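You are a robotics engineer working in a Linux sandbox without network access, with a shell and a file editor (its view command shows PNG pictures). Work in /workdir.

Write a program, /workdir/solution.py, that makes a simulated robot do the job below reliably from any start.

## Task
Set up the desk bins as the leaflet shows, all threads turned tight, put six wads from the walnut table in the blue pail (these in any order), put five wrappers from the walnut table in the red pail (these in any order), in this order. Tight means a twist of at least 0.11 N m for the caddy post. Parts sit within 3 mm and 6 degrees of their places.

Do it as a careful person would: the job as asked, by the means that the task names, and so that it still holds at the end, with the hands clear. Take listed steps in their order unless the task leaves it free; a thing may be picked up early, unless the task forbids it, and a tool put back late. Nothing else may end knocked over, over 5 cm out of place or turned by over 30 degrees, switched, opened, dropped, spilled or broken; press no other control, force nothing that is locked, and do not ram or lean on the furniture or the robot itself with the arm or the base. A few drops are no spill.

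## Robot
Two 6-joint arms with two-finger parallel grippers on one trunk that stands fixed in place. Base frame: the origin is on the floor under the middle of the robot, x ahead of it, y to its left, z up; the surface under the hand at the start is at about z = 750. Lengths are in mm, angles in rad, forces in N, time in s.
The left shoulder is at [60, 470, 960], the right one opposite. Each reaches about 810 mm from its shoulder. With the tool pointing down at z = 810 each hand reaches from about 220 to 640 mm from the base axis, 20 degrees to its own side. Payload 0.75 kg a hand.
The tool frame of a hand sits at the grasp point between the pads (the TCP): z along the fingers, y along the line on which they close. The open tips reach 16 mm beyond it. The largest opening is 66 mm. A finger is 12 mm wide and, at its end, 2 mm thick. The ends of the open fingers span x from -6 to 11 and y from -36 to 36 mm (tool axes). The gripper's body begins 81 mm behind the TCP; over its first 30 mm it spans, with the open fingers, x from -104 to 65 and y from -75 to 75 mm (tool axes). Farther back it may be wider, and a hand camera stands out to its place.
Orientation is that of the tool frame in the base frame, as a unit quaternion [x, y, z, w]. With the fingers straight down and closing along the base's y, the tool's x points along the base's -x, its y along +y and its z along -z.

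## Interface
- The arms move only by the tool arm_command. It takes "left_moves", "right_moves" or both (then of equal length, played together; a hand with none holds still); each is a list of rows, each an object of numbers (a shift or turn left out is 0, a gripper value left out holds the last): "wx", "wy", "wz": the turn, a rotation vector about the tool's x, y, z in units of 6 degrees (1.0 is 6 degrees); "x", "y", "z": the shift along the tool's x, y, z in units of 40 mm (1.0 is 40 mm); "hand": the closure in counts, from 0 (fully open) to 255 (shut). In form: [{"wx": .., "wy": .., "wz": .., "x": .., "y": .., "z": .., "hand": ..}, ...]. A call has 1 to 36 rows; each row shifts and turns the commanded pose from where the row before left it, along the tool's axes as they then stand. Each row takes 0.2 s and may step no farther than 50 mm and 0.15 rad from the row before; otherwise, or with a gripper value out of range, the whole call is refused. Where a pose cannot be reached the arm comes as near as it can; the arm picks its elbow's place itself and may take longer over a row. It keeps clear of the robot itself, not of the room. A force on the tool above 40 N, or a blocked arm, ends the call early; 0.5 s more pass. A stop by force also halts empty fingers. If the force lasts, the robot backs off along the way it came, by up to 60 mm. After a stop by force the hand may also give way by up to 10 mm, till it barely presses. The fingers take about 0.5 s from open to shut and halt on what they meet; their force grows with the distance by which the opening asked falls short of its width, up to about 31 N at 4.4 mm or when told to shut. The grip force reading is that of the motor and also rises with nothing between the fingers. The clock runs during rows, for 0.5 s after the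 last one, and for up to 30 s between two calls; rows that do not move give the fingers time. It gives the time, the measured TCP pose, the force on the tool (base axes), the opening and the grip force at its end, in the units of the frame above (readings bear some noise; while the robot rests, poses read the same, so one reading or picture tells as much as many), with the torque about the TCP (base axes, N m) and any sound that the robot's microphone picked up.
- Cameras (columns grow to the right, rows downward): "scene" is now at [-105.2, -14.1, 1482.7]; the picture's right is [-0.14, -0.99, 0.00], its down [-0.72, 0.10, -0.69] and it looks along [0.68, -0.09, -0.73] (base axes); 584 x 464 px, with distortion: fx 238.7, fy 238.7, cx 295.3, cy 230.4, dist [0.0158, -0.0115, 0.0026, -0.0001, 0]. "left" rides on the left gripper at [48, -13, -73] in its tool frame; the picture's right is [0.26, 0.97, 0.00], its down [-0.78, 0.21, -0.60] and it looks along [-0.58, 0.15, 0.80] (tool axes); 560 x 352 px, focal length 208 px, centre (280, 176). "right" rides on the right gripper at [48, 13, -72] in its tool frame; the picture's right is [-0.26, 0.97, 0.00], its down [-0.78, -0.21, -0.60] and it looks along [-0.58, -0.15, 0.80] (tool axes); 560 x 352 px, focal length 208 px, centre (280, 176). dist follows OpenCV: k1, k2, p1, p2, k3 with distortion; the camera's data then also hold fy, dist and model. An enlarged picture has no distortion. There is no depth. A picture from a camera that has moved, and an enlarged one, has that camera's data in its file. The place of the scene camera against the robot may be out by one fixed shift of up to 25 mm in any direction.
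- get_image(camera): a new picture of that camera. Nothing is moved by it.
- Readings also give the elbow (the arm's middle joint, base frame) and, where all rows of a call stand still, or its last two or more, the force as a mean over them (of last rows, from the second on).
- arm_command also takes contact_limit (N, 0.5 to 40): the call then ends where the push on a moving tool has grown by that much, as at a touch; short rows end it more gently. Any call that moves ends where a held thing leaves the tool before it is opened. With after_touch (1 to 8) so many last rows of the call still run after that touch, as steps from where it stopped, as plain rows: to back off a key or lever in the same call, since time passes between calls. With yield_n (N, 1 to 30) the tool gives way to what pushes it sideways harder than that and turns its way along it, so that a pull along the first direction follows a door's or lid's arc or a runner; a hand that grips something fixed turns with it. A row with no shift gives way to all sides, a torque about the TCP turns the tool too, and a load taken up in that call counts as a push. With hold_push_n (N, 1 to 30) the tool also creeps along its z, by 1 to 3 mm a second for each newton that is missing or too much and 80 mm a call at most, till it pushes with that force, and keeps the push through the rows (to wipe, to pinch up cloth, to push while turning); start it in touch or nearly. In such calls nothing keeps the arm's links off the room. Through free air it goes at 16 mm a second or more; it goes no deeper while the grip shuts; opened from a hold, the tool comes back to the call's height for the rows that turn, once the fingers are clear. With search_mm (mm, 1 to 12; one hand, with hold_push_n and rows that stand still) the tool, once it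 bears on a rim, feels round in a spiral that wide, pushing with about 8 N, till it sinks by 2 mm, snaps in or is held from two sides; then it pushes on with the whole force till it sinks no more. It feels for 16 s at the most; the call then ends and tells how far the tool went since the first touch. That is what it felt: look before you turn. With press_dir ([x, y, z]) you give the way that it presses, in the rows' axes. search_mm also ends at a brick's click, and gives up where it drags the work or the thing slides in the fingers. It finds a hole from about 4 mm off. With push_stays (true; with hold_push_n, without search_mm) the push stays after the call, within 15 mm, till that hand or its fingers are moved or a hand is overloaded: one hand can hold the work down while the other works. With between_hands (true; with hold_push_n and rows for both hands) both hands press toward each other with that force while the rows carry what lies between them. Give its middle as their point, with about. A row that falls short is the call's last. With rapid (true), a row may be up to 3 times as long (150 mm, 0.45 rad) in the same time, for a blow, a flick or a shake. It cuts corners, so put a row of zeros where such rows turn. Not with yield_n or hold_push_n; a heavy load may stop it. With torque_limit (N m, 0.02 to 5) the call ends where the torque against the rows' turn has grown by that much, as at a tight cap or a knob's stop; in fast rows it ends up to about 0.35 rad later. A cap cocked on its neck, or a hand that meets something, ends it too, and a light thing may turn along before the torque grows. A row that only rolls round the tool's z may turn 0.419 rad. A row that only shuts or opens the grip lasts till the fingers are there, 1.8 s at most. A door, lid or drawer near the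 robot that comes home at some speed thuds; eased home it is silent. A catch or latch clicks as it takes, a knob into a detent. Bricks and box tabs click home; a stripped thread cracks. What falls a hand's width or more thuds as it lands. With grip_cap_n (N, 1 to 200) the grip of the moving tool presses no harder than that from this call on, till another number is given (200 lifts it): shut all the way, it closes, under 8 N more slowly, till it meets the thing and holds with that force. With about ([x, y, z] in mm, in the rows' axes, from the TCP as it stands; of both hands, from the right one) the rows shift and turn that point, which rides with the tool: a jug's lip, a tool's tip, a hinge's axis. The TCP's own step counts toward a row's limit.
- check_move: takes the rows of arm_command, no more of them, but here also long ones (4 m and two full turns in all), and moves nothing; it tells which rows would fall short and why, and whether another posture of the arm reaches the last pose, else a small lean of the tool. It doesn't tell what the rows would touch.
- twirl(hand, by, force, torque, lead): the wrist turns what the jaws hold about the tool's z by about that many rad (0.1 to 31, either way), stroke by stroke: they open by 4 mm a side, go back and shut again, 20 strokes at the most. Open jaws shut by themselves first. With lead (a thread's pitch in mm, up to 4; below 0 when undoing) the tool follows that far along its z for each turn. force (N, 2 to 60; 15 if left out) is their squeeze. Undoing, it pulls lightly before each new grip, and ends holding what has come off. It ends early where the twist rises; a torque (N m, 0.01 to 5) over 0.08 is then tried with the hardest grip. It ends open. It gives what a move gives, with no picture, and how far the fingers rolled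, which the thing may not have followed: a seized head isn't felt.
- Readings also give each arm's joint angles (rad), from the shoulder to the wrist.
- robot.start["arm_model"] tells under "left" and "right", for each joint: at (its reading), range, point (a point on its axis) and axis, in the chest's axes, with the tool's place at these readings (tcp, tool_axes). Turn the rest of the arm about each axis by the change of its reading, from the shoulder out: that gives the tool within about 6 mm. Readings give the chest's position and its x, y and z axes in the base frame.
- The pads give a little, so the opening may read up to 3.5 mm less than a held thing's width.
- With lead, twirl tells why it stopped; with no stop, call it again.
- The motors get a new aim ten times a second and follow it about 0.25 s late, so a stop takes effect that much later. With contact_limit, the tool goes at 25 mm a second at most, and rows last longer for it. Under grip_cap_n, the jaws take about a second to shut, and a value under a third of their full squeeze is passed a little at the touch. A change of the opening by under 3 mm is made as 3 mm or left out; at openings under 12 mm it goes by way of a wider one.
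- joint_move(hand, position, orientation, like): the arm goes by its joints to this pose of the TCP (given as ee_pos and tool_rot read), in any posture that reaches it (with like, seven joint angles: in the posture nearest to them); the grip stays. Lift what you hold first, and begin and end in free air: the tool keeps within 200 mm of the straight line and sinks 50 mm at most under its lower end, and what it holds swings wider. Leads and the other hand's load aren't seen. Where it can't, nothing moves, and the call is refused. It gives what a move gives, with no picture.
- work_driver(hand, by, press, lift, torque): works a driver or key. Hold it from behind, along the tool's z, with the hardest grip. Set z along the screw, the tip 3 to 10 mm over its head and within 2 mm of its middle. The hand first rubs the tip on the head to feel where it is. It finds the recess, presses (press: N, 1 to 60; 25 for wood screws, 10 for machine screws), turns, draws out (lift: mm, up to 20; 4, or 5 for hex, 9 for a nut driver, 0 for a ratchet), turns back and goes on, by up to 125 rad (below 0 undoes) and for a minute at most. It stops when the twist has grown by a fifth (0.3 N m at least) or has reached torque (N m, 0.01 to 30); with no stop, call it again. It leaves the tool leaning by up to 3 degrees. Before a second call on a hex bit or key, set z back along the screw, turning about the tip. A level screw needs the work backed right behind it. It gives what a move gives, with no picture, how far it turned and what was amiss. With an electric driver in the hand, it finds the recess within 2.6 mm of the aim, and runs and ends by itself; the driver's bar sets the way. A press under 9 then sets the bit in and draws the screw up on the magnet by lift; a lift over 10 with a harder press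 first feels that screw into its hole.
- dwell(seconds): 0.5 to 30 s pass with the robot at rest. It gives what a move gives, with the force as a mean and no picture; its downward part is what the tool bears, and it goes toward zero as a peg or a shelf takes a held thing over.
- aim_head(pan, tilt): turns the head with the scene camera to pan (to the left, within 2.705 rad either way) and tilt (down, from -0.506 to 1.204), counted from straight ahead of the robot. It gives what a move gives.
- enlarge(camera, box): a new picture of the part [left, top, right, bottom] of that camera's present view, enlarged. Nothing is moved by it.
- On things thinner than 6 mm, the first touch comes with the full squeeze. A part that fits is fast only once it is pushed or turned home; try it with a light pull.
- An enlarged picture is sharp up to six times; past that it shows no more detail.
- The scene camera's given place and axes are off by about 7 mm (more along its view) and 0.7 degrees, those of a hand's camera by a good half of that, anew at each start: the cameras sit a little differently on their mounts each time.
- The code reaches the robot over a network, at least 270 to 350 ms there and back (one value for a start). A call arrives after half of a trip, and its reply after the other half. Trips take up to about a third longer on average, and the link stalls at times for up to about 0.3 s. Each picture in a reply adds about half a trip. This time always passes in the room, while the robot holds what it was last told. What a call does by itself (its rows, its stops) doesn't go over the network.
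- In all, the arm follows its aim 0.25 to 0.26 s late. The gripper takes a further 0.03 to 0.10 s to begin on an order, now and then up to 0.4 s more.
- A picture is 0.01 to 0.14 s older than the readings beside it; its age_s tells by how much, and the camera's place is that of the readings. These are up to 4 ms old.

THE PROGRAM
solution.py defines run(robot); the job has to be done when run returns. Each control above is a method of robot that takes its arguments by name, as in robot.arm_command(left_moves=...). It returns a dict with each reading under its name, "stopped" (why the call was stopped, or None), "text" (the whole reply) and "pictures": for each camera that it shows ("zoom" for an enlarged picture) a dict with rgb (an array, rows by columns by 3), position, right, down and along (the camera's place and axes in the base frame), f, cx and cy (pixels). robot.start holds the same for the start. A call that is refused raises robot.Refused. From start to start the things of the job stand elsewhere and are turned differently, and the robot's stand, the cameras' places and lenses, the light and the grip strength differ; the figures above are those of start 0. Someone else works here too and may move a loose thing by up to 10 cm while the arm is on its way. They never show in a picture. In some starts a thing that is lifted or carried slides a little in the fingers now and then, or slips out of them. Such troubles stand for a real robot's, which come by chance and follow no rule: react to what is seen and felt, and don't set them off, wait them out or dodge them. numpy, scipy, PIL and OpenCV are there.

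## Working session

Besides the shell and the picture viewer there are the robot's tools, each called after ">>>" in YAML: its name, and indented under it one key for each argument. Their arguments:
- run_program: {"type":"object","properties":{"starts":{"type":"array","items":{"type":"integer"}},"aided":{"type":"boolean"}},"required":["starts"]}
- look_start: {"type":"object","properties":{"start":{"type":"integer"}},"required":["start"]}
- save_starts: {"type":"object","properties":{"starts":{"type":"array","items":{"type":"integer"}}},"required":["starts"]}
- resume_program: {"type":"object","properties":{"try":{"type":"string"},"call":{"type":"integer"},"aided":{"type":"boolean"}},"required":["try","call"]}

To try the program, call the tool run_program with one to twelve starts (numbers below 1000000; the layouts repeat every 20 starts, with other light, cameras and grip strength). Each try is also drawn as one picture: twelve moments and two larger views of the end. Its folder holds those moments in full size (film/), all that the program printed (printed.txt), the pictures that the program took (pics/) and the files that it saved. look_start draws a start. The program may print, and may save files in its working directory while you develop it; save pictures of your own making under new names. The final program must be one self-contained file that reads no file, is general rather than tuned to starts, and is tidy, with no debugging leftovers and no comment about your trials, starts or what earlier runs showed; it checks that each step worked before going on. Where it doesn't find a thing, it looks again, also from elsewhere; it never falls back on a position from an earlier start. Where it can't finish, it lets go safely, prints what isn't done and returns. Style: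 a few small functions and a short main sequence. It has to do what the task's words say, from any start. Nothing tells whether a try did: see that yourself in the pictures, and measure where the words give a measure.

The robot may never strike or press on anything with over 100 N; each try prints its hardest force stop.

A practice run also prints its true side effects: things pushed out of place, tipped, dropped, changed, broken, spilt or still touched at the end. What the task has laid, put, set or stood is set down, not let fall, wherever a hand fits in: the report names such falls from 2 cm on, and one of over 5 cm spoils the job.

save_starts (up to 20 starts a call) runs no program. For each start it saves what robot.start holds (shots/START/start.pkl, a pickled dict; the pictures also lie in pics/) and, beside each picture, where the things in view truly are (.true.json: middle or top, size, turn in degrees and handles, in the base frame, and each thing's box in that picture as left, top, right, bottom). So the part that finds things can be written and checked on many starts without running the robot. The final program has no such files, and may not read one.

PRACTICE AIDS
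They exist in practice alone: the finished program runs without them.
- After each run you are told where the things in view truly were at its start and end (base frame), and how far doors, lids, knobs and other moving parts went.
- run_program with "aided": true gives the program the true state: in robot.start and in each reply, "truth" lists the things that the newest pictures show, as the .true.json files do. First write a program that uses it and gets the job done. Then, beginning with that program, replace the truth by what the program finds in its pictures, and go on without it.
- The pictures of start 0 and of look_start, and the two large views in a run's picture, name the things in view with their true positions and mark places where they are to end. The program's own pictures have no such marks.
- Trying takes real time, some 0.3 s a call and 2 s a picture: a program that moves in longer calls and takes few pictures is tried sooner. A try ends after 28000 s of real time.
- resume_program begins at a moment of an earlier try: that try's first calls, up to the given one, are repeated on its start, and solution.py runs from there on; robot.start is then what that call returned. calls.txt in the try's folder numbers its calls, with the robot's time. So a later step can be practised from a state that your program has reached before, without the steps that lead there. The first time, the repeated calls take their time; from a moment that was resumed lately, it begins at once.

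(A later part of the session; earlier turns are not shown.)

```bash
cd /workdir && cat src/80_steps.py src/90_main.py
```

```text
# ---------------------------------------------------------------- the leaflet's steps

SEARCH = np.array([(0, 0), (0, 0), (-1.3, 0), (1.3, 0), (0, -1.5), (0, 1.5)])
STROKE, TIP, STUD = 2.85, 8 * DEG, 10.5
PAIL_IN_WELL = replace(GRIPS['pail'].upright(), widths=(0.3, 16))
TIGHT, AMPLY_TIGHT = 0.16, 0.24  # N m; both leave room for the error of the reading


def seat(bench, part):
    return bench.poses[CADDY] @ SEATS[part]


def any_way_round(place):
    return place @ spin(Z, ALL_ROUND[::2])


def height_above(arm, place):
    """How far the highest point of the load's foot is above its place."""
    off = change_between(place, arm.pose @ arm.load_pose)
    return off[Z] + arm.load.radius * np.hypot(*off[3:5])


def see_past_load(bench, arm, part):
    """A part's pose as both cameras show it past the loaded hand."""
    guess, shape = bench.poses[part], bench.shape(part)
    views = arm.look(apply(guess, shape.corners)), bench.look(apply(guess, shape.corners))
    for view in views:
        view.hidden |= cv2.dilate(view.silhouette(arm.load, arm.pose @ arm.load_pose), disc(7))
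    pose, share = fit([(view, shape) for view in views], guess, ON_TABLE)
    if share < 0.45:
        raise Trouble(f'the {part.name} is no longer where it was')
    return pose


def check_caddy(bench, arm):
    """Looks where the caddy is; gives how it has moved."""
    before = bench.poses[CADDY]
    bench.place_caddy(see_past_load(bench, arm, CADDY))
    return bench.poses[CADDY] @ inverse(before)


def clear_of_knob(bench, place):
    return slide(*0.15 * (place - seat(bench, POST))[:2, 3]) @ place


def lift_off(bench, arm, place, above):
    arm.go(holding(arm, place, above), 6)
    arm.go(holding(arm, clear_of_knob(bench, place), above + 10), 6)


def measure_up(bench, arm, place, above):
    """Brings the load over its place on the caddy and measures both; gives that place as it is now seen."""
    park(bench)
    travel(bench, arm, arm.angles_for(holding(arm, clear_of_knob(bench, place), above)))
    locate_load(bench, arm)
    if arm.load in RINGS and abs(arm.load_pose[Y, Z]) > 0.25:
        raise Trouble(f'the {arm.load.name} has tipped in the fingers')
    place = check_caddy(bench, arm) @ place
    for pail, ring in RING_OF.items():
        if arm.load is ring:  # a pail has play in its well
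            place = slide(*(see_past_load(bench, arm, pail) - place)[:2, 3]) @ place
    return place


def push_down(arm, place, above, force):
    """Lowers the load to so far above its place and then bears on it."""
    arm.go(holding(arm, place, above), 4)
    arm.follow([arm.angles_for(holding(arm, place, above))], 5, push=force)


def is_down(bench, arm, place, height):
    """Tells whether the load is over its place and less than so far above it; all but the post may swivel in the fingers."""
    if arm.load is not POST:
        locate_load(bench, arm, hidden_foot(arm.load))
    return height_above(arm, place) < height and distance(arm.pose @ arm.load_pose, place) < 6


def put_in(bench, arm, place, mouth):
    """Brings the load past the mouth of its seat, which is so far above its place; gives the place where it has gone in.

    Where it bears on the rim, the next try makes up for the miss that was seen; later ones also try round about.
    """
    lead = np.zeros(2)
    for shift in SEARCH[:4] if arm.load in RINGS else SEARCH:
        place = measure_up(bench, arm, place, mouth + 16)
        goal = slide(*shift + bench.vary(0.5, 2)) @ place
        aim = slide(*lead) @ goal
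        arm.go(holding(arm, aim, mouth + 6))
        arm.settle(holding(arm, aim, mouth + 6))
        push_down(arm, aim, mouth - 5.5, 2)
        if is_down(bench, arm, goal, mouth - 1.5):
            return goal
        lead = np.clip(lead + 0.7 * (goal - arm.pose @ arm.load_pose)[:2, 3], -3, 3)
        lift_off(bench, arm, aim, mouth + 6)
    raise Trouble(f'the {arm.load.name} does not go into its place')


def hook_in(bench, arm, place, mouth, offsets=(-3.3, 2.5)):
    """Puts the load's held end in first, as a tipped edge finds its way; then draws that end to its stop and levels the load.

    The offsets toward the held end are those at which it enters and to which it is drawn.
    """
    to_hand = unit(inverse(arm.load_pose)[:3, 3] * [1, 1, 0])
    tipped = nudged(slide(z=arm.load.radius * TIP), np.r_[0, 0, 0, TIP * np.cross([0, 0, 1], to_hand)])
    entry, drawn = slide(*offsets[0] * to_hand) @ tipped, slide(*offsets[1] * to_hand)
    place = put_in(bench, arm, place @ entry, mouth) @ inverse(entry)
    arm.go(holding(arm, place @ drawn @ tipped, mouth - 6), 3)
    arm.go(holding(arm, place @ drawn, mouth - 6), 3)
    return place


def snap_home(arm, tool):
    """Bears down from this pose ever harder; tells whether a snap was heard."""
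    for force in (12, 18, 24, 30, 35):
        if arm.snapped or arm.follow([arm.angles_for(tool)], 5, push=force):
            break
    arm.relax()
    return arm.snapped


def let_go(bench, arm):
    bench.mounted.add(arm.load)
    release(bench, arm, grips_of(arm.load).opening)


def mount(bench, part, put):
    """Puts a part in its seat, and looks whether it has stayed there."""
    if part not in bench.mounted:
        put(bench, part)
    look_round(bench)
    place = seat(bench, part)
    pose, share = fit([(bench.look(apply(place, part.corners)), bench.shape(part))], place, ON_TABLE)
    if share < 0.35 or distance(pose, place) > 7:
        bench.mounted.remove(part)
        raise Trouble(f'the {part.name} has not stayed in its seat')


def stand_in(bench, arm, places, mouth, enter=put_in):
    """Puts the load in its seat and lets go once it is seen to be down."""
    place = enter(bench, arm, best_place(bench, arm, places), mouth)
    push_down(arm, place, 1, 0)
    if not is_down(bench, arm, place, 9):
        lift_off(bench, arm, place, mouth + 8)
        raise Trouble(f'the {arm.load.name} does not go all the way down')
    let_go(bench, arm)


def shift_grip(arm):
    arm.relax()
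    arm.grip(36)
    arm.roll(-STROKE, 0.4)
    if arm.grip(0) < GRIPS['post'].widths[0]:
        arm.load = None
        arm.back_out(66)
        raise Trouble('the fingers have lost the post')


def tighten(arm, friction):
    """Turns on in small steps while it bears down, so that the caddy stays; gives the highest twist that has lasted."""
    arm.go(slide(z=-1) @ arm.pose, 4, push=8)
    twists, lasting = [0, 0, 0], 0
    while len(twists) < 23 and lasting < AMPLY_TIGHT:
        arm.roll(arm.aim[5] + 0.04, 0.04)
        twists.append(arm.twist - friction)
        lasting = max(lasting, np.mean(twists[-4:]))
    arm.relax()
    return lasting


def screw_tight(arm):
    """Turns the load clockwise, stroke by stroke, till the twist is well above that of the wrist's own friction."""
    friction = []
    for _ in range(20):
        arm.go(slide(z=-1) @ arm.pose, 4, push=4)  # lest the thread lift the caddy and take it along
        if not arm.roll(STROKE, 0.3, torque_limit=0.06):
            friction.append(arm.twist)
        else:
            if arm.angles[5] > STROKE - 1.3:
                shift_grip(arm)
            if tighten(arm, max(np.median(friction or 0.08), 0)) > TIGHT:
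                return
        if arm.angles[5] > STROKE - 0.5:
            shift_grip(arm)
    raise Trouble('the post does not come tight')


def arm_to_mount(bench, part):
    """The arm that holds the part, or is nearer to its seat, or to the part itself where that hardly differs."""
    return min(bench.arms, key=lambda arm: -1 if arm.load is part else distance(arm.shoulder, seat(bench, part))
               + 0.15 * distance(arm.shoulder, bench.poses.get(part, seat(bench, part))))


def screw_post(bench):
    arm, grips = bench.right, GRIPS['post'].upright()
    if POST not in bench.mounted:
        pick_for(bench, POST, grips, arm, any_way_round(seat(bench, POST)))
        places = seat(bench, POST) @ spin(Z, np.arange(0, 360, 5) * DEG)
        put_in(bench, arm, places[abs(arm.angles_for(holding(arm, places))[:, 5] + STROKE - 0.2).argmin()], STUD)
        bench.mounted.add(POST)
    elif arm.load is not POST:
        choice = choose(bench, POST, grips, [arm])
        if not (choice and close_in(bench, arm, POST, grips, choice[1])):
            raise Trouble('the post cannot be taken again')
    screw_tight(arm)
    let_go(bench, arm)


def snap_knob(bench, knob):
    arm, places = arm_to_mount(bench, knob), any_way_round(seat(bench, knob))
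    pick_for(bench, knob, GRIPS['knob'], arm, places)
    arm.snapped = False
    place = put_in(bench, arm, best_place(bench, arm, places), 12)
    if not snap_home(arm, holding(arm, place)):
        lift_off(bench, arm, place, 15)
        raise Trouble('the knob does not snap home')
    let_go(bench, arm)


def sight_owl(bench, pail):
    """Measures a pail's pose with its yaw; an owl that does not show is taken to be on the far side."""
    view = bench.look(apply(bench.poses[pail], pail.corners))
    pose, share = fit([(view, bench.shape(pail))], bench.poses[pail], ON_TABLE)
    if share < 0.5:
        raise Trouble(f'the {pail.name} is no longer where it was')
    owl = find_owl(view, pose)
    bench.poses[pail] = pose @ spin(Z, np.pi / 2 - yaw_of(pose)) if owl is None else owl
    return owl is not None


def stand_pail(bench, pail):
    arm, grips, places = arm_to_mount(bench, pail), GRIPS['pail'], any_way_round(seat(bench, pail))
    if pail in bench.poses and sight_owl(bench, pail) and choose(bench, pail, grips, [arm], places[:1]):
        places = places[:1]
    pick_for(bench, pail, grips, arm, places)
    stand_in(bench, arm, places, WELL_TOP - PLATE)


def face_front(bench, pail, slack):
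    """Turns the pail in its well till its owl looks to the front."""
    for _ in range(8):
        park(bench)
        seen = sight_owl(bench, pail)
        turn = wrap(yaw_of(seat(bench, pail)) - yaw_of(bench.poses[pail])) if seen else 90 * DEG
        if abs(turn) < slack:
            return
        slack = 2.5 * DEG
        for share in (1, 0.5):
            if lead_to(bench, pail, PAIL_IN_WELL, bench.poses[pail] @ spin(Z, share * turn)):
                break
    raise Trouble(f"the {pail.name}'s owl does not come to the front")


def owls_to_front(bench, slack):
    for pail in PAILS:
        face_front(bench, pail, slack)


def lay_ring(bench, ring):
    arm, places = arm_to_mount(bench, ring), any_way_round(seat(bench, ring))
    pick_for(bench, ring, GRIPS['ring'], arm, places)
    hook_in(bench, arm, best_place(bench, arm, places), 12, (0, -6))
    let_go(bench, arm)


def press_ring(bench, ring):
    """The open fingers go into the ring as a cone, so that they push it straight down."""
    arm = arm_to_mount(bench, ring)
    tools = seat(bench, ring) @ from_above(all_round(0, -3)[:12], UPRIGHT)
    angles = arm.angles_for(tools)
    gaps = bench.room(dict.fromkeys((ring, *PAILS))).clearance(arm, angles, 66, enough=15)
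    tool = tools[np.argmax(gaps / 15 + np.minimum(leeway(angles), 0.3) - 0.05 * abs(angles[:, 5] - arm.angles[5]))]
    arm.grip(66)
    travel(bench, arm, arm.angles_for(tool @ slide(z=-45)))
    examine(bench, arm, ring)
    tool = bench.poses[ring] @ inverse(seat(bench, ring)) @ tool
    arm.snapped = False
    arm.go(tool, 6)
    snapped = snap_home(arm, tool)
    arm.grip(45)
    arm.go(tool @ slide(z=-50))
    if not snapped:
        raise Trouble(f'the {ring.name} does not snap home')


def slot_sign(bench, sign):
    """The right hand takes it from the rack; the left one puts the blue sign in, as only it has room there."""
    arm, place = bench.left if sign is BLUE_SIGN else bench.right, seat(bench, sign) @ slide(y=-1.3)
    meeting = seat(bench, POST) @ slide(0, -70, 205)
    if arm.load is not sign:
        pick_for(bench, sign, GRIPS['sign'], bench.right, (meeting if arm is bench.left else place)[None])
    if arm.load is not sign:
        hand_over(bench, bench.right, arm, sign_grips(-1), meeting, place)
    stand_in(bench, arm, [place], SLOT_TOP - PLATE, hook_in)


# ---------------------------------------------------------------- the job

TRIES = 12
SETBACKS = (Trouble, LookupError, ValueError, cv2.error)  # the latter three where a thing or a picture is not as expected


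def recover(bench):
    """Feels what the hands still hold, takes them aside and looks at the table anew.

    A part that has failed twice in the same grip is set down, to be taken afresh; so is a ring at once, as it tips in the fingers.
    """
    for arm in bench.arms:
        if arm.load and arm.grip(0) < grips_of(arm.load).widths[0]:
            arm.load = None
        if arm.load not in (None, CADDY, *bench.mounted):
            travel(bench, arm, arm.home)
    look_round(bench)
    for arm in bench.arms:
        if arm.load not in (None, CADDY, *bench.mounted) and not arm.load.sunk and (bench.failures % 3 == 2 or arm.load in RINGS):
            put_aside(bench, arm)


def attempt(bench, step, *arguments):
    for bench.failures in range(TRIES):
        try:
            if bench.failures and bench.map:
                recover(bench)
            return step(bench, *arguments)
        except (*SETBACKS, bench.robot.Refused) as trouble:
            last = trouble
    raise Trouble(last)


def withdraw(bench):
    """Sets down what the hands still hold and takes them clear."""
    for arm in bench.arms:
        with contextlib.suppress(*SETBACKS, bench.robot.Refused):
            if arm.load is CADDY or arm.load in bench.mounted:
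                release(bench, arm, grips_of(arm.load).opening)
            elif arm.load:
                put_aside(bench, arm)
    with contextlib.suppress(*SETBACKS, bench.robot.Refused):
        park(bench)


STEPS = (('find the things', get_ready),
         ('calibrate the arms', calibrate_arms, 4, 60),
         ('bring the caddy within reach', fetch_caddy, 1),
         ('calibrate the arms finely', calibrate_arms, 9, 40),
         ('screw the post tight', screw_post),
         ('set the caddy straight', fetch_caddy, 2),
         ('snap the knob on', mount, KNOB, snap_knob),
         ('put the blue pail in', mount, BLUE_PAIL, stand_pail),
         ('put the red pail in', mount, RED_PAIL, stand_pail),
         ('turn the owls to the front', owls_to_front, 2.5 * DEG),
         ('lay the yellow ring on', mount, YELLOW_RING, lay_ring),
         ('snap the yellow ring home', press_ring, YELLOW_RING),
         ('lay the green ring on', mount, GREEN_RING, lay_ring),
         ('snap the green ring home', press_ring, GREEN_RING),
         ('check the owls', owls_to_front, 3.5 * DEG),
         ('put the red sign in', mount, RED_SIGN, slot_sign),
         ('put the blue sign in', mount, BLUE_SIGN, slot_sign),
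         ('check the owls again', owls_to_front, 4 * DEG),
         *((f'put wad {k + 1} in the blue pail', bin_piece, 'wad', BLUE_PAIL) for k in range(6)),
         ('check for stray wads', bin_strays, 'wad', BLUE_PAIL),
         *((f'put wrapper {k + 1} in the red pail', bin_piece, 'wrapper', RED_PAIL) for k in range(5)),
         ('check for stray wrappers', bin_strays, 'wrapper', RED_PAIL),
         ('check the owls a last time', owls_to_front, 4 * DEG))


def run(robot):
    bench = Bench(robot)
    for number, (_, step, *arguments) in enumerate(STEPS):
        try:
            attempt(bench, step, *arguments)
        except Trouble as trouble:
            print(f'Stopped, as {trouble}. Not done:', '; '.join(name for name, *_ in STEPS[number:]))
            break
    withdraw(bench)
```

```bash
cd /workdir && cat src/70_handling.py src/60_routes.py
```

```text
# ---------------------------------------------------------------- taking and setting down

STAND_OFF, HEADROOM = 65.0, 40.0  # room for the hand to draw back where it takes a thing, and where it puts it
IN_HAND = np.array([4, 4, 4, 0.006, 0.006, 0.006])
SWIVELS, TIPS = spin(Y, np.array([0, -12, 12, -25, 25]) * DEG), spin(X, np.array([-18, 18, -32, 32]) * DEG)
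LEANS, UPRIGHT = np.arange(-60, 61, 10) * DEG, np.zeros(1)
ALL_ROUND, ACROSS = np.arange(0, 360, 15) * DEG, np.arange(-30, 31, 10) * DEG
MID_PAD = slide(x=-2.3)  # a curved wall turns in the fingers unless it meets the pads in their middle


@dataclass(eq=False)
class Grips:
    """Poses of the tool in a part's frame, the opening to come with, the widths that mean a hold, and each pose's drawback."""
    poses: np.ndarray
    opening: float
    widths: tuple
    drawbacks: np.ndarray = 0.0
    sweep: bool = False
    margin: float = 3.0

    @property
    def costs(self):
        return self.drawbacks + 1.5 * np.arccos(np.clip(-self.poses[:, 2, 2], -1, 1)) ** 2

    def upright(self):
        return Grips(self.poses[self.poses[:, 2, 2] < -0.99], self.opening, self.widths)


def from_above(places, leans=LEANS):
    """Tool poses at these places that close along their y, either way round, and lean about it."""
    return (np.reshape(places, (-1, 1, 1, 4, 4)) @ DOWN @ spin(Z, np.array([[0], [np.pi]])) @ spin(Y, leans)).reshape(-1, 4, 4)


def all_round(radius, z, slope=0.0):
    return spin(Z, ALL_ROUND) @ slide(0, radius, z) @ spin(X, -slope)


def resting(poses, opening, height):
    """The tool poses, raised till the lower fingertip is at this height."""
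    tips = apply(poses, block((-3.5, 8), (-opening / 2 - 2, opening / 2 + 2), (16,)))
    return slide(z=height - tips[..., 2].min(1)) @ poses


def litter_grips(turns, leans):
    turn, offset = block(turns, (-5, 0, 5)).T
    poses = resting(from_above(slide(offset) @ spin(Z, turn), leans), 66, 2.5)
    return Grips(poses, 66, (12, 58), np.repeat(0.8 * turn ** 2 + abs(offset) / 30, 2 * len(leans)), sweep=True)


def sign_grips(side):
    """By an upper corner, with the hand leaning far out to that side and its camera low."""
    poses = slide(25 * side, 0, 41) @ spin(Z, np.pi * (side > 0)) @ DOWN @ spin(Y, np.array([-52, -56, -60]) * DEG)
    return Grips(poses, 13, (1.5, 7), np.array([1, 0, 0]), margin=0)


GRIPS = {'pail': Grips(from_above(all_round(56.2, 113, 4.4 * DEG)) @ MID_PAD, 30, (0.3, 10)),
         'ring': Grips(resting(from_above(all_round(57.6, 0)), 0, 3), 34, (5, 16)),
         'knob': Grips(from_above(all_round(0, 24)[:12], LEANS[1:-1]), 62, (33, 43)),
         'post': Grips(from_above(all_round(0, 92)[:12], LEANS[2:-2]), 46, (17, 25)),
         'sign': sign_grips(1),
         'wad': litter_grips(np.arange(-90, 76, 15) * DEG, LEANS),
         'wrapper': litter_grips(ACROSS, UPRIGHT)}
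ASLANT = litter_grips(ACROSS, LEANS)  # a last resort, as leaning fingers have a poor hold of a wrapper


def grips_of(part):
    return BY_ONE_WALL if part is CADDY else GRIPS[part.name.split()[-1]]


def merits(bench, arm, part, place, grips, wanted, room=HEADROOM):
    """How well each wanted grip serves with the part at this place; minus infinity where it does not."""
    merit = np.full(len(grips.poses), -np.inf)
    rows = np.flatnonzero(wanted)
    angles = arm.angles_for(place @ grips.poses[rows, None] @ slide(z=[0, -25, -room]))
    free = leeway(angles).min(1) * (np.ptp(angles, axis=1).max(1) < 1)
    rows, angles, free = rows[free > 0.02], angles[free > 0.02], free[free > 0.02]
    gaps = bench.room({part: place}).clearance(arm, angles, grips.opening, enough=12).reshape(-1, 3).min(1)
    merit[rows] = np.where(gaps > grips.margin, gaps / 12 + 2 * np.minimum(free, 0.3), -np.inf)
    return merit


def choose(bench, part, grips, arms, places=None, start=None):
    """The best arm, grip and place for taking the part from where it is, or from start, to one of the places; or None."""
    options = []
    for arm in arms:
        merit = merits(bench, arm, part, bench.poses[part] if start is None else start, grips, np.ones(len(grips.poses)), STAND_OFF)
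        merit += bench.vary(0.15, len(merit)) - grips.costs
        best = np.isfinite(merit) & (merit >= np.sort(merit)[-min(len(merit), 400 // len([0] if places is None else places) + 20)])
        for place in [None] if places is None else places:
            total = merit if place is None else merit + merits(bench, arm, part, place, grips, best)
            options.append((total.max(), arm, grips.poses[total.argmax()], place))
    merit, *choice = max(options, key=lambda option: option[0])
    return choice if np.isfinite(merit) else None


def choose_along(bench, part, grips, track):
    """The best arm and grip for leading the part along a track of poses; or None."""
    options = []
    for arm in bench.arms:
        jumps = abs(np.diff(arm.angles_for(track[:, None] @ grips.poses), axis=0)).max((0, 2))
        merit = np.where(jumps < 0.6, bench.vary(0.15, len(jumps)) - grips.costs, -np.inf)
        for place in track:
            merit += 2 * merits(bench, arm, part, place, grips, np.isfinite(merit), STAND_OFF) / len(track)
        options.append((merit.max(), arm, grips.poses[merit.argmax()]))
    merit, *choice = max(options, key=lambda option: option[0])
    return choice if np.isfinite(merit) else None


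def measure_litter(bench, arm, piece):
    """The pose of a piece of litter by the hand's camera, or None; what was taken for a second piece at that spot is forgotten."""
    guess, span = bench.poses[piece], np.array([-75, 75])
    table_map = TableMap(arm.look(apply(guess, circle(70, 10))), guess[0, 3] + span, guess[1, 3] + span, bench.kit())
    found = [pose for name, pose in table_map.litter(bench.leaflet) if name == piece.name]
    if not found:
        bench.decoys.append(guess)
        return None
    pose = min(found, key=lambda pose: distance(pose, guess))
    for other in bench.litter('wad', 'wrapper'):
        if other is not piece and distance(bench.poses[other], pose) < 30:
            del bench.poses[other]
    return on_table(*pose[:2, 3], yaw_of(guess) + (piece.name == 'wrapper') * wrap(2 * (yaw_of(pose) - yaw_of(guess))) / 2)


def examine(bench, arm, part):
    """Measures a part with the hand's camera; tells whether it was where it had been thought to be."""
    guess = bench.poses[part]
    if part.name in ('wad', 'wrapper'):
        pose = measure_litter(bench, arm, part)
    else:
        view, shape = arm.look(apply(guess, part.corners * [1.2, 1.2, 1])), bench.shape(part)
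        if part in SIGNS:  # the hand's camera sees it edge on, and tells only how far ahead it is
            pose = match(bench.look(apply(guess, circle(60, 20))), shape, guess)
            pose = pose if pose is None else fit([(view, shape)], pose, AHEAD, (6, 3, 1.5))[0]
        else:
            pose = match(view, in_any_colour(shape) if bench.failures % 4 == 3 and part is not CADDY else shape, guess)
    if pose is None:
        if part is not CADDY:
            del bench.poses[part]
        raise Trouble(f'the {part.name} is no longer where it was')
    bench.poses[part] = pose
    return distance(pose, guess) < 15 and abs(wrap(yaw_of(pose) - yaw_of(guess))) < 20 * DEG


def sweep_up(arm):
    """Shuts the fingers gently with their tips on the table, to catch a thing that is widest at its foot."""
    step = arm.angles_for(slide(z=-2) @ arm.pose) - arm.angles
    for _ in range(10):
        if arm.force[Z] < 5.5:
            arm.send([arm.aim + step])
    arm.grip(0, grip_cap_n=12)
    arm.relax()


def approach(bench, arm, part, grip):
    """Brings the open hand before the part and looks at it; gives False if it has moved and must be thought over."""
    park(bench, but=arm)
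    arm.grip(66)
    travel(bench, arm, arm.angles_for(bench.poses[part] @ grip @ slide(z=-STAND_OFF)))
    return examine(bench, arm, part)


def close_in(bench, arm, part, grips, grip):
    """Brings the fingers round the part and shuts them; gives False if it has moved."""
    if not approach(bench, arm, part, grip) or leeway(arm.angles_for(bench.poses[part] @ grip)) < 0:
        return False
    tool = bench.poses[part] @ grip
    arm.grip(grips.opening)
    arm.go(tool @ slide(z=-28))
    arm.settle(tool @ slide(z=-28), 3.5 if grips.sweep else 1.5)
    arm.go(tool, 8, contact_limit=10)
    if np.linalg.norm(change_between(arm.pose, tool)[:3]) > (13 if grips.sweep else 7):
        arm.go(tool @ slide(z=-STAND_OFF))
        raise Trouble(f'the fingers met something on their way to the {part.name}')
    if grips.sweep:
        sweep_up(arm)
    arm.load, arm.load_pose = part, inverse(arm.pose) @ bench.poses.pop(part)
    arm.grip(0, grip_cap_n=20 if grips.sweep else 200)
    if not grips.widths[0] < arm.opening < grips.widths[1]:
        release(bench, arm, grips.opening)
        raise Trouble(f'the fingers missed the {part.name}')
    return True


def take(bench, arm, part, grips, grip):
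    if not close_in(bench, arm, part, grips, grip):
        return False
    start = arm.pose
    stopped = arm.go(slide(z=15) @ start, 6)
    if stopped or arm.opening < grips.widths[0]:
        if stopped:
            arm.go(start, 6, contact_limit=8)
        release(bench, arm, grips.opening)
        raise Trouble(f'the {part.name} did not come up')
    if part.sunk:
        arm.go(slide(z=part.sunk + 15) @ start, 10)
    return True


def between(start, end, count=12):
    return np.array([nudged(start, share * change_between(start, end)) for share in np.linspace(0, 1, count)])


def lead_to(bench, part, grips, goal):
    """Slides the part to the goal without lifting it; gives False if no grip serves all the way."""
    choice = choose_along(bench, part, grips, between(bench.poses[part], goal))
    if choice and close_in(bench, choice[0], part, grips, choice[1]):
        arm = choice[0]
        arm.follow(arm.angles_for(between(arm.pose @ arm.load_pose, goal) @ inverse(arm.load_pose)), 12)
        if part is CADDY:
            arm.insist(holding(arm, goal))
        release(bench, arm, grips.opening)
        bench.poses[part] = goal
    return bool(choice)


def release(bench, arm, opening):
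    """Lets go of the load where it is and backs out."""
    arm.relax()
    bench.poses[arm.load], arm.load = arm.pose @ arm.load_pose, None
    arm.back_out(opening)


def strain(arm, pose):
    """How unlikely it is that the load has come to this pose: it swivels between the pads more readily than it slides or tips."""
    moved = change_between(np.eye(4), inverse(arm.pose) @ pose @ inverse(arm.load_pose))
    return 0.05 + np.linalg.norm(moved[:3]) / 120 + 0.7 * np.hypot(moved[3], moved[5]) + 0.15 * abs(moved[4])


def locate_load(bench, arm, sunk=0.0):
    """Measures how the part lies in the hand, with the hand's camera and the scene camera together."""
    part, guess = replace(arm.load, sunk=sunk), arm.pose @ arm.load_pose
    corners = apply(guess, part.corners * 1.2)
    if arm.load in (KNOB, POST):  # their gloss takes on other colours
        part = in_any_colour(part)
    sights = [(arm.look(corners), part)]
    if arm.load is not KNOB:  # which the hand hides from the scene camera
        sights.append((bench.look(corners), part))
    pose, share = fit(sights, guess, IN_HAND, (4, 3, 2, 1.2))
    turns = [*SWIVELS, *TIPS] if arm.load in RINGS else SWIVELS
    for turn in turns if share < (0.5 if arm.load is POST else 0.8) else ():
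        other, better = fit(sights, arm.pose @ turn @ arm.load_pose, FREE, (12, 8, 4, 2, 1.2))
        merit = max(better - strain(arm, other), min(better - 0.2, 0.4) * (arm.load in RINGS))
        if merit > share:
            pose, share = other, merit
    if share < 0.35:
        raise Trouble(f'the {part.name} is not seen in the hand')
    arm.load_pose = inverse(arm.pose) @ pose


def holding(arm, place, above=0.0):
    """The tool's pose that has the load so far above a place."""
    return slide(z=above) @ place @ inverse(arm.load_pose)


def set_down(bench, arm, place):
    opening = grips_of(arm.load).opening
    travel(bench, arm, arm.angles_for(holding(arm, place, 22)))
    if arm.load in LOOSE:
        with contextlib.suppress(Trouble):
            locate_load(bench, arm)
        arm.go(holding(arm, place, 12))
    arm.go(holding(arm, place, -1.5 if arm.load in LOOSE else 7), 8, contact_limit=8)
    release(bench, arm, opening)


def free_spots(bench, part, near, keep_out=None):
    """Bare places on the table for the part, the nearest to a point first."""
    spots = bench.map.bare_spots(min(part.radius + 12, 70))
    points = np.insert(spots, 2, TABLE + 10, axis=1)[:, None]
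    spots = spots[bench.room({part: None}).gaps(points, 120, 0)[:, 0] > part.radius + 22]
    spots = spots[(spots[:, 0] > PLATFORM_X + part.radius + 25) & (spots[:, 0] < 700)]
    if keep_out is not None:
        spots = spots[depth_in(keep_out, spots) < -part.radius]
    return spots[np.argsort(np.linalg.norm(spots - near, axis=1))]


def shift_to(bench, part, spots, suits):
    """Moves the part to the first of the spots where it can be put so that it suits; gives False if there is none."""
    start, grips, refused = bench.poses[part], replace(grips_of(part), opening=max(grips_of(part).opening, 44)), []
    arms = [arm for arm in bench.arms if choose(bench, part, grips, [arm])]
    for spot in spots if arms else ():
        if len(refused) < 25 and all(np.linalg.norm(spot - other) > 35 for other in refused):
            places = [place for place in on_table(*spot, yaw_of(start) + ALL_ROUND[::3]) if suits(place)]
            choice = choose(bench, part, grips, arms, places) if places else None
            if choice:
                arm, grip, place = choice
                if take(bench, arm, part, grips, grip):
                    set_down(bench, arm, place)
                return True
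            refused.append(spot)
    return False


def stays_clear(room, track, points):
    """Tells whether these points, led along a track of poses, keep off all things or come no nearer to them."""
    gaps = room.gaps(apply(track, points), table=0).min(1)
    return gaps.min() > min(gaps[0] - 2, 8)


def in_easy_reach(arm, spots, farthest=540):
    away = np.linalg.norm(spots - arm.shoulder[:2, 3], axis=1)
    return (away > 270) & (away < farthest)


def pick_for(bench, part, grips, arm, places=None):
    """Takes the part with a grip that serves for one of the places, setting it down on the way if need be."""
    for _ in range(5):
        if arm.load is part:
            return
        if part not in bench.poses:
            look_for(bench, part)
        choice = choose(bench, part, grips, [arm], places)
        if choice:
            take(bench, arm, part, grips, choice[1])
            continue
        for farthest in () if part.sunk else (540, 600, 660, 700):
            spots = free_spots(bench, part, bench.poses[part][:2, 3])
            spots = spots[in_easy_reach(arm, spots, farthest)]
            if shift_to(bench, part, spots, lambda place: choose(bench, part, grips, [arm], places, place)):
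                break
        else:
            raise Trouble(f'there is no way to take the {part.name}')
    raise Trouble(f'the {part.name} could not be taken')


def best_place(bench, arm, places):
    """The place that is best to reach with the load as it is held."""
    grip = Grips(inverse(arm.load_pose)[None], grips_of(arm.load).opening, ())
    return max(places, key=lambda place: max(merits(bench, arm, arm.load, place, grip, [True])[0], -9)
               - 0.2 * abs(arm.angles_for(holding(arm, place)) - arm.angles).max())


def put_aside(bench, arm):
    """Sets the load down on a free spot."""
    travel(bench, arm, arm.home)
    bench.survey()
    spots = free_spots(bench, arm.load, arm.pose[:2, 3])
    spots = spots[in_easy_reach(arm, spots, 620)]
    places = [place for spot in spots[::1 + len(spots) // 8] for place in on_table(*spot, ALL_ROUND[::3])]
    if not places:
        raise Trouble(f'there is no room for the {arm.load.name}')
    set_down(bench, arm, best_place(bench, arm, places))


def hand_over(bench, giver, taker, grips, meeting, place):
    """The taker takes the giver's load in the air, with a grip that serves for the place."""
    part = giver.load
    travel(bench, giver, giver.angles_for(holding(giver, meeting)))
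    locate_load(bench, giver)
    giver.go(holding(giver, meeting))
    giver.settle(holding(giver, meeting), 1.5)
    bench.poses[part] = giver.pose @ giver.load_pose
    choice = choose(bench, part, grips, [taker], place[None])
    if not (choice and close_in(bench, taker, part, grips, choice[1])):
        raise Trouble(f'the {part.name} cannot be handed over')
    release(bench, giver, grips.opening)
    del bench.poses[part]


# ---------------------------------------------------------------- keeping clear

PLATFORM_X, PLATFORM_TOP = 210.0, 835.0
SHOULDERS = [(60, y, 0, 58, TABLE, 1040) for y in (-470, 470)]


def box_points(*spans):
    points = block(*(np.linspace(a, b, 2 + int((b - a) / 25)) for a, b in spans))
    return points[((points == points.min(0)) | (points == points.max(0))).any(1)]


HAND_POINTS = np.vstack([box_points(*box) for box in HAND_BOXES])


class Room:
    """The table, the robot's platform and shoulders, the leaflet and the things on the table."""

    def __init__(self, poses, leaflet):
        tubes = [(*apply(pose, [x, y, 0])[:2], middle, half, pose[2, 3] + bottom, pose[2, 3] + top)
                 for part, pose in poses.items() for x, y, middle, half, bottom, top in part.tubes]
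        for a, b in zip(leaflet, np.roll(leaflet, 1, 0)):
            tubes += [(x + 12, y, 0, 15, TABLE, TABLE + 330) for x, y in np.linspace(a, b, 2 + int(np.linalg.norm(b - a) / 18))[1:]]
        self.tubes = np.array(tubes + SHOULDERS, np.float32)

    def gaps(self, points, enough=40, table=TABLE):
        """The distance of each point from the nearest thing, as far as it is below enough."""
        x, y, z = np.moveaxis(points.astype(np.float32), -1, 0)
        platform = np.maximum(0.9 * (x - PLATFORM_X) + 0.4 * (z - TABLE), z - PLATFORM_TOP)
        gaps = np.minimum(np.minimum(z - table, platform), enough)
        least, most = points.min((0, 1), initial=1e4), points.max((0, 1), initial=-1e4)
        for middle_x, middle_y, middle, half, bottom, top in self.tubes:
            span = middle + half + enough
            if not (least[0] - span < middle_x < most[0] + span and least[1] - span < middle_y < most[1] + span):
                continue
            near = (abs(x - middle_x) < span) & (abs(y - middle_y) < span) & (z < top + enough)
            beside = abs(np.hypot(x[near] - middle_x, y[near] - middle_y) - middle) - half
            above = np.maximum(z[near] - top, bottom - z[near])
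            gap = np.hypot(np.maximum(beside, 0), np.maximum(above, 0)) + np.minimum(np.maximum(beside, above), 0)
            gaps[near] = np.minimum(gaps[near], gap)
        return gaps

    def clearance(self, arm, angles, opening, load=None, enough=40):
        """For each row of joint angles, how near the hand, the forearm and the load's points come to anything."""
        frames = arm.true_frames(np.reshape(angles, (-1, 6)))
        tip = np.vstack([finger_points(opening, 1), finger_points(opening, -1), np.empty((0, 3)) if load is None else load])
        forearm = apply(frames[2], block((0,), (0,), np.linspace(120, FOREARM, 5)))
        return np.min([self.gaps(apply(frames[-1], tip), enough, TABLE - 10).min(1),
                       self.gaps(apply(frames[-1], HAND_POINTS), enough + 4).min(1) - 4,
                       self.gaps(forearm, enough + 50).min(1) - 50], 0)


def load_points(arm):
    if arm.load is None:
        return None
    corners = arm.load.corners
    return apply(arm.load_pose, corners[::1 + len(corners) // 80])


def way_out(arm, pose, height, outreach):
    """Joint angles that lead from a pose straight up to this height, and then in to this distance from the shoulder."""
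    top, outward = slide(z=max(height - pose[2, 3], 0)) @ pose, (pose - arm.shoulder)[:2, 3]
    inner = slide(*outward * min(outreach / np.linalg.norm(outward) - 1, 0)) @ top
    return np.vstack([arm.line(pose, top), arm.line(top, inner)])


def route(room, arm, goal, margin):
    """The lowest way up, over and down to the goal's joint angles that keeps clear, else the clearest."""
    start, end = arm.pose, arm.true_frames(goal)[-1]
    if np.linalg.norm((start - end)[:3, 3]) < 25 and abs(goal - arm.angles).max() < 0.25:
        return [goal]
    at_ends = room.clearance(arm, [arm.angles, goal], arm.opening, load_points(arm), margin)
    options = []
    for height, outreach in itertools.product(min(start[2, 3], end[2, 3]) + np.arange(0, 360, 20), (np.inf, 560)):
        up, down = way_out(arm, start, height, outreach), way_out(arm, end, height, outreach)[::-1]
        over = np.linspace(up[-1], down[0], 2 + int(abs(down[0] - up[-1]).max() / 0.05))
        path = np.vstack([up, over, down])
        needed = np.repeat([0.7 * at_ends[0] - 1, margin - 1, 0.7 * at_ends[1] - 1], [len(up), len(over), len(down)])
        gaps = room.clearance(arm, path, arm.opening, load_points(arm), margin)
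        if leeway(path).min() > -0.15 and abs(path[:, 5]).max() < HIGHEST[5] + 0.08:
            if (gaps >= needed).all():
                return path
            options.append(((gaps - np.minimum(needed, 8)).min(), path))
    spare, path = max(options, key=lambda option: option[0], default=(-99, None))
    if spare < -4:
        raise Trouble(f'the {arm.side} arm has no clear way')
    return path


def travel(bench, arm, goal, *onward, margin=22):
    """Takes the hand, and what it holds, to these joint angles, and straight on through any further ones."""
    if onward or abs(goal - arm.angles).max() > 0.02:
        stopped = arm.follow([*route(bench.room(), arm, goal, margin), *onward], 30 if arm.load in LOOSE else 42)
        if stopped:
            raise Trouble(f'the {arm.side} arm was stopped: {stopped}')


def park(bench, but=None):
    """Takes the empty hands out of the scene camera's sight."""
    for arm in bench.arms:
        if arm is not but and not arm.load and abs(arm.home - arm.angles).max() > 0.05:
            travel(bench, arm, arm.home)
            arm.rest_at(arm.home)


# ---------------------------------------------------------------- looking about

LOOKOUTS = on_table(*np.transpose([(520, 0), (340, 290), (340, -290), (600, 280), (600, -280),
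                                   (360, 540), (360, -540), (620, 540), (620, -540)]))


def look_round(bench):
    park(bench)
    bench.survey()


def views_onto(bench, arm, place, most_slant, ranges, margin):
    """Joint angles, drawn at random, that show this place to the hand's camera."""
    bearing, slant, roll, away = bench.chance.uniform(
        (-np.pi, 0, -np.pi, ranges[0]), (np.pi, most_slant, np.pi, ranges[1]), (2500, 4)).T
    tools = (place @ spin(Z, bearing) @ spin(Y, slant) @ slide(z=away) @ DOWN @ spin(Z, roll)
             @ spin(Y, 20 * DEG) @ slide(*-arm.mount[:3, 3]))
    angles = arm.angles_for(tools)
    good = (leeway(angles) > 0.1) & (abs(angles[:, 3]) < 1.3) & (tools[:, 2, 2] < -0.5) & (tools[:, 1, 3] * arm.sign > -200)
    angles = angles[good][:300]
    return angles[bench.room().clearance(arm, angles, 66, enough=margin + 1) > margin]


def hover_over(bench, place, ranges):
    """Brings the nearer hand's camera over a place; gives that arm, or None if it does not get there."""
    arm = min(bench.arms, key=lambda arm: distance(arm.shoulder, place))
    angles = views_onto(bench, arm, place, 35 * DEG, ranges, 35)
    if not len(angles):
        return None
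    park(bench, but=arm)
    travel(bench, arm, angles[distance(arm.true_frames(angles)[-1] @ arm.mount, place).argmin()])
    return arm


def look_down_on(bench, place):
    """Seeks litter and missing parts round a place with the nearer hand's camera."""
    arm = hover_over(bench, place, (300, 380))
    if arm:
        view, span = arm.look(apply(place, circle(170, 0))), np.array([-190, 190])
        bench.note_parts(view)
        bench.note_litter(TableMap(view, place[0, 3] + span, place[1, 3] + span, bench.kit(), whole_table=True))


def look_for(bench, part):
    """Seeks a part from all the lookouts, once the scene camera has missed it twice."""
    for lookout in LOOKOUTS if bench.failures else ():
        look_down_on(bench, lookout)
        if part in bench.poses:
            return
    raise Trouble(f'the {part.name} is not to be seen')


# ---------------------------------------------------------------- calibrating the arms

def viewpoints(bench, arm, count, margin):
    """Joint angles that show the caddy to the hand's camera, as unlike each other and the earlier ones as may be."""
    angles = views_onto(bench, arm, bench.poses[CADDY], 58 * DEG, (190, 380), margin)
    chosen = [sighting[0] for sighting in arm.sightings] or [arm.home]
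    for _ in range(min(count, len(angles))):
        unlike = np.linalg.norm((angles[:, None] - chosen) * [1.5, 1.5, 1.5, 1.2, 1.2, 0.5], axis=2).min(1)
        chosen.append(angles[unlike.argmax()])
    return sorted(chosen[max(len(arm.sightings), 1):], key=lambda angles: angles[5])


def sight_caddy(bench, arm):
    """Finds the caddy in the hand's camera, and refits the arm's errors so that it lies where the scene camera saw it."""
    caddy, rough = bench.poses[CADDY], len(arm.sightings) < 3
    view = arm.look(apply(caddy, block((-150, 150), (-74, 74), (0, 30)) * (1.35 if rough else 1.05)))
    guess = search(view, CADDY, [caddy @ spin(Z, turn * DEG) for turn in (-6, 0, 6)], 70)[1] if rough else caddy
    pose, share = fit([(view, CADDY)], guess, FREE, (14, 8, 4, 2, 1.2, 1.2) if rough else (6, 4, 2, 1.2, 1.2))
    if share > 0.6 and distance(pose, caddy) < (25 if arm.sightings else 50):
        arm.sightings.append((arm.angles, inverse(view.pose) @ pose, caddy))
        arm.calibrate()


def calibrate(bench, arm, sightings, margin):
    """Shows the caddy to the hand's camera till the arm has so many sightings of it."""
    for _ in range(5):
        if len(arm.sightings) >= sightings:
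            return
        caddy, before = bench.poses[CADDY], (list(arm.sightings), arm.error)
        for angles in viewpoints(bench, arm, sightings + 1 - len(arm.sightings), margin):
            travel(bench, arm, angles, margin=margin - 10)
            sight_caddy(bench, arm)
        look_round(bench)
        if distance(bench.poses[CADDY], caddy) > 3:  # someone has moved it meanwhile
            arm.sightings, arm.error = before
    raise Trouble(f"the {arm.side} hand's camera does not find the caddy")


def get_ready(bench):
    for arm in bench.arms:
        start = arm.pose
        arm.follow(np.vstack([arm.line(start, slide(z=max(1040 - start[2, 3], 0)) @ start), arm.home]))
        arm.rest_at(arm.home)
    bench.aim_head()
    seen = bench.find_caddy(bench.overview(), FREE)
    bench.place_caddy(seen)
    bench.wide.pose = bench.poses[CADDY] @ inverse(seen) @ bench.wide.pose
    bench.survey()
    for arm in bench.arms:
        arm.find_fingers()


def calibrate_arms(bench, sightings, margin):
    """Calibrates both arms; what they then share of an offset is the scene camera's, and is taken out of all that is known."""
    for arm in bench.arms:
        calibrate(bench, arm, sightings, margin)
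    offset = (bench.left.error[6:8] + bench.right.error[6:8]) / 2
    back = slide(*-offset)
    bench.wide.pose, bench.leaflet = back @ bench.wide.pose, bench.leaflet - offset
    bench.poses = {part: back @ pose for part, pose in bench.poses.items()}
    for arm in bench.arms:
        arm.error[6:8] -= offset
        arm.sightings = [(angles, seen, back @ true) for angles, seen, true in arm.sightings]
```

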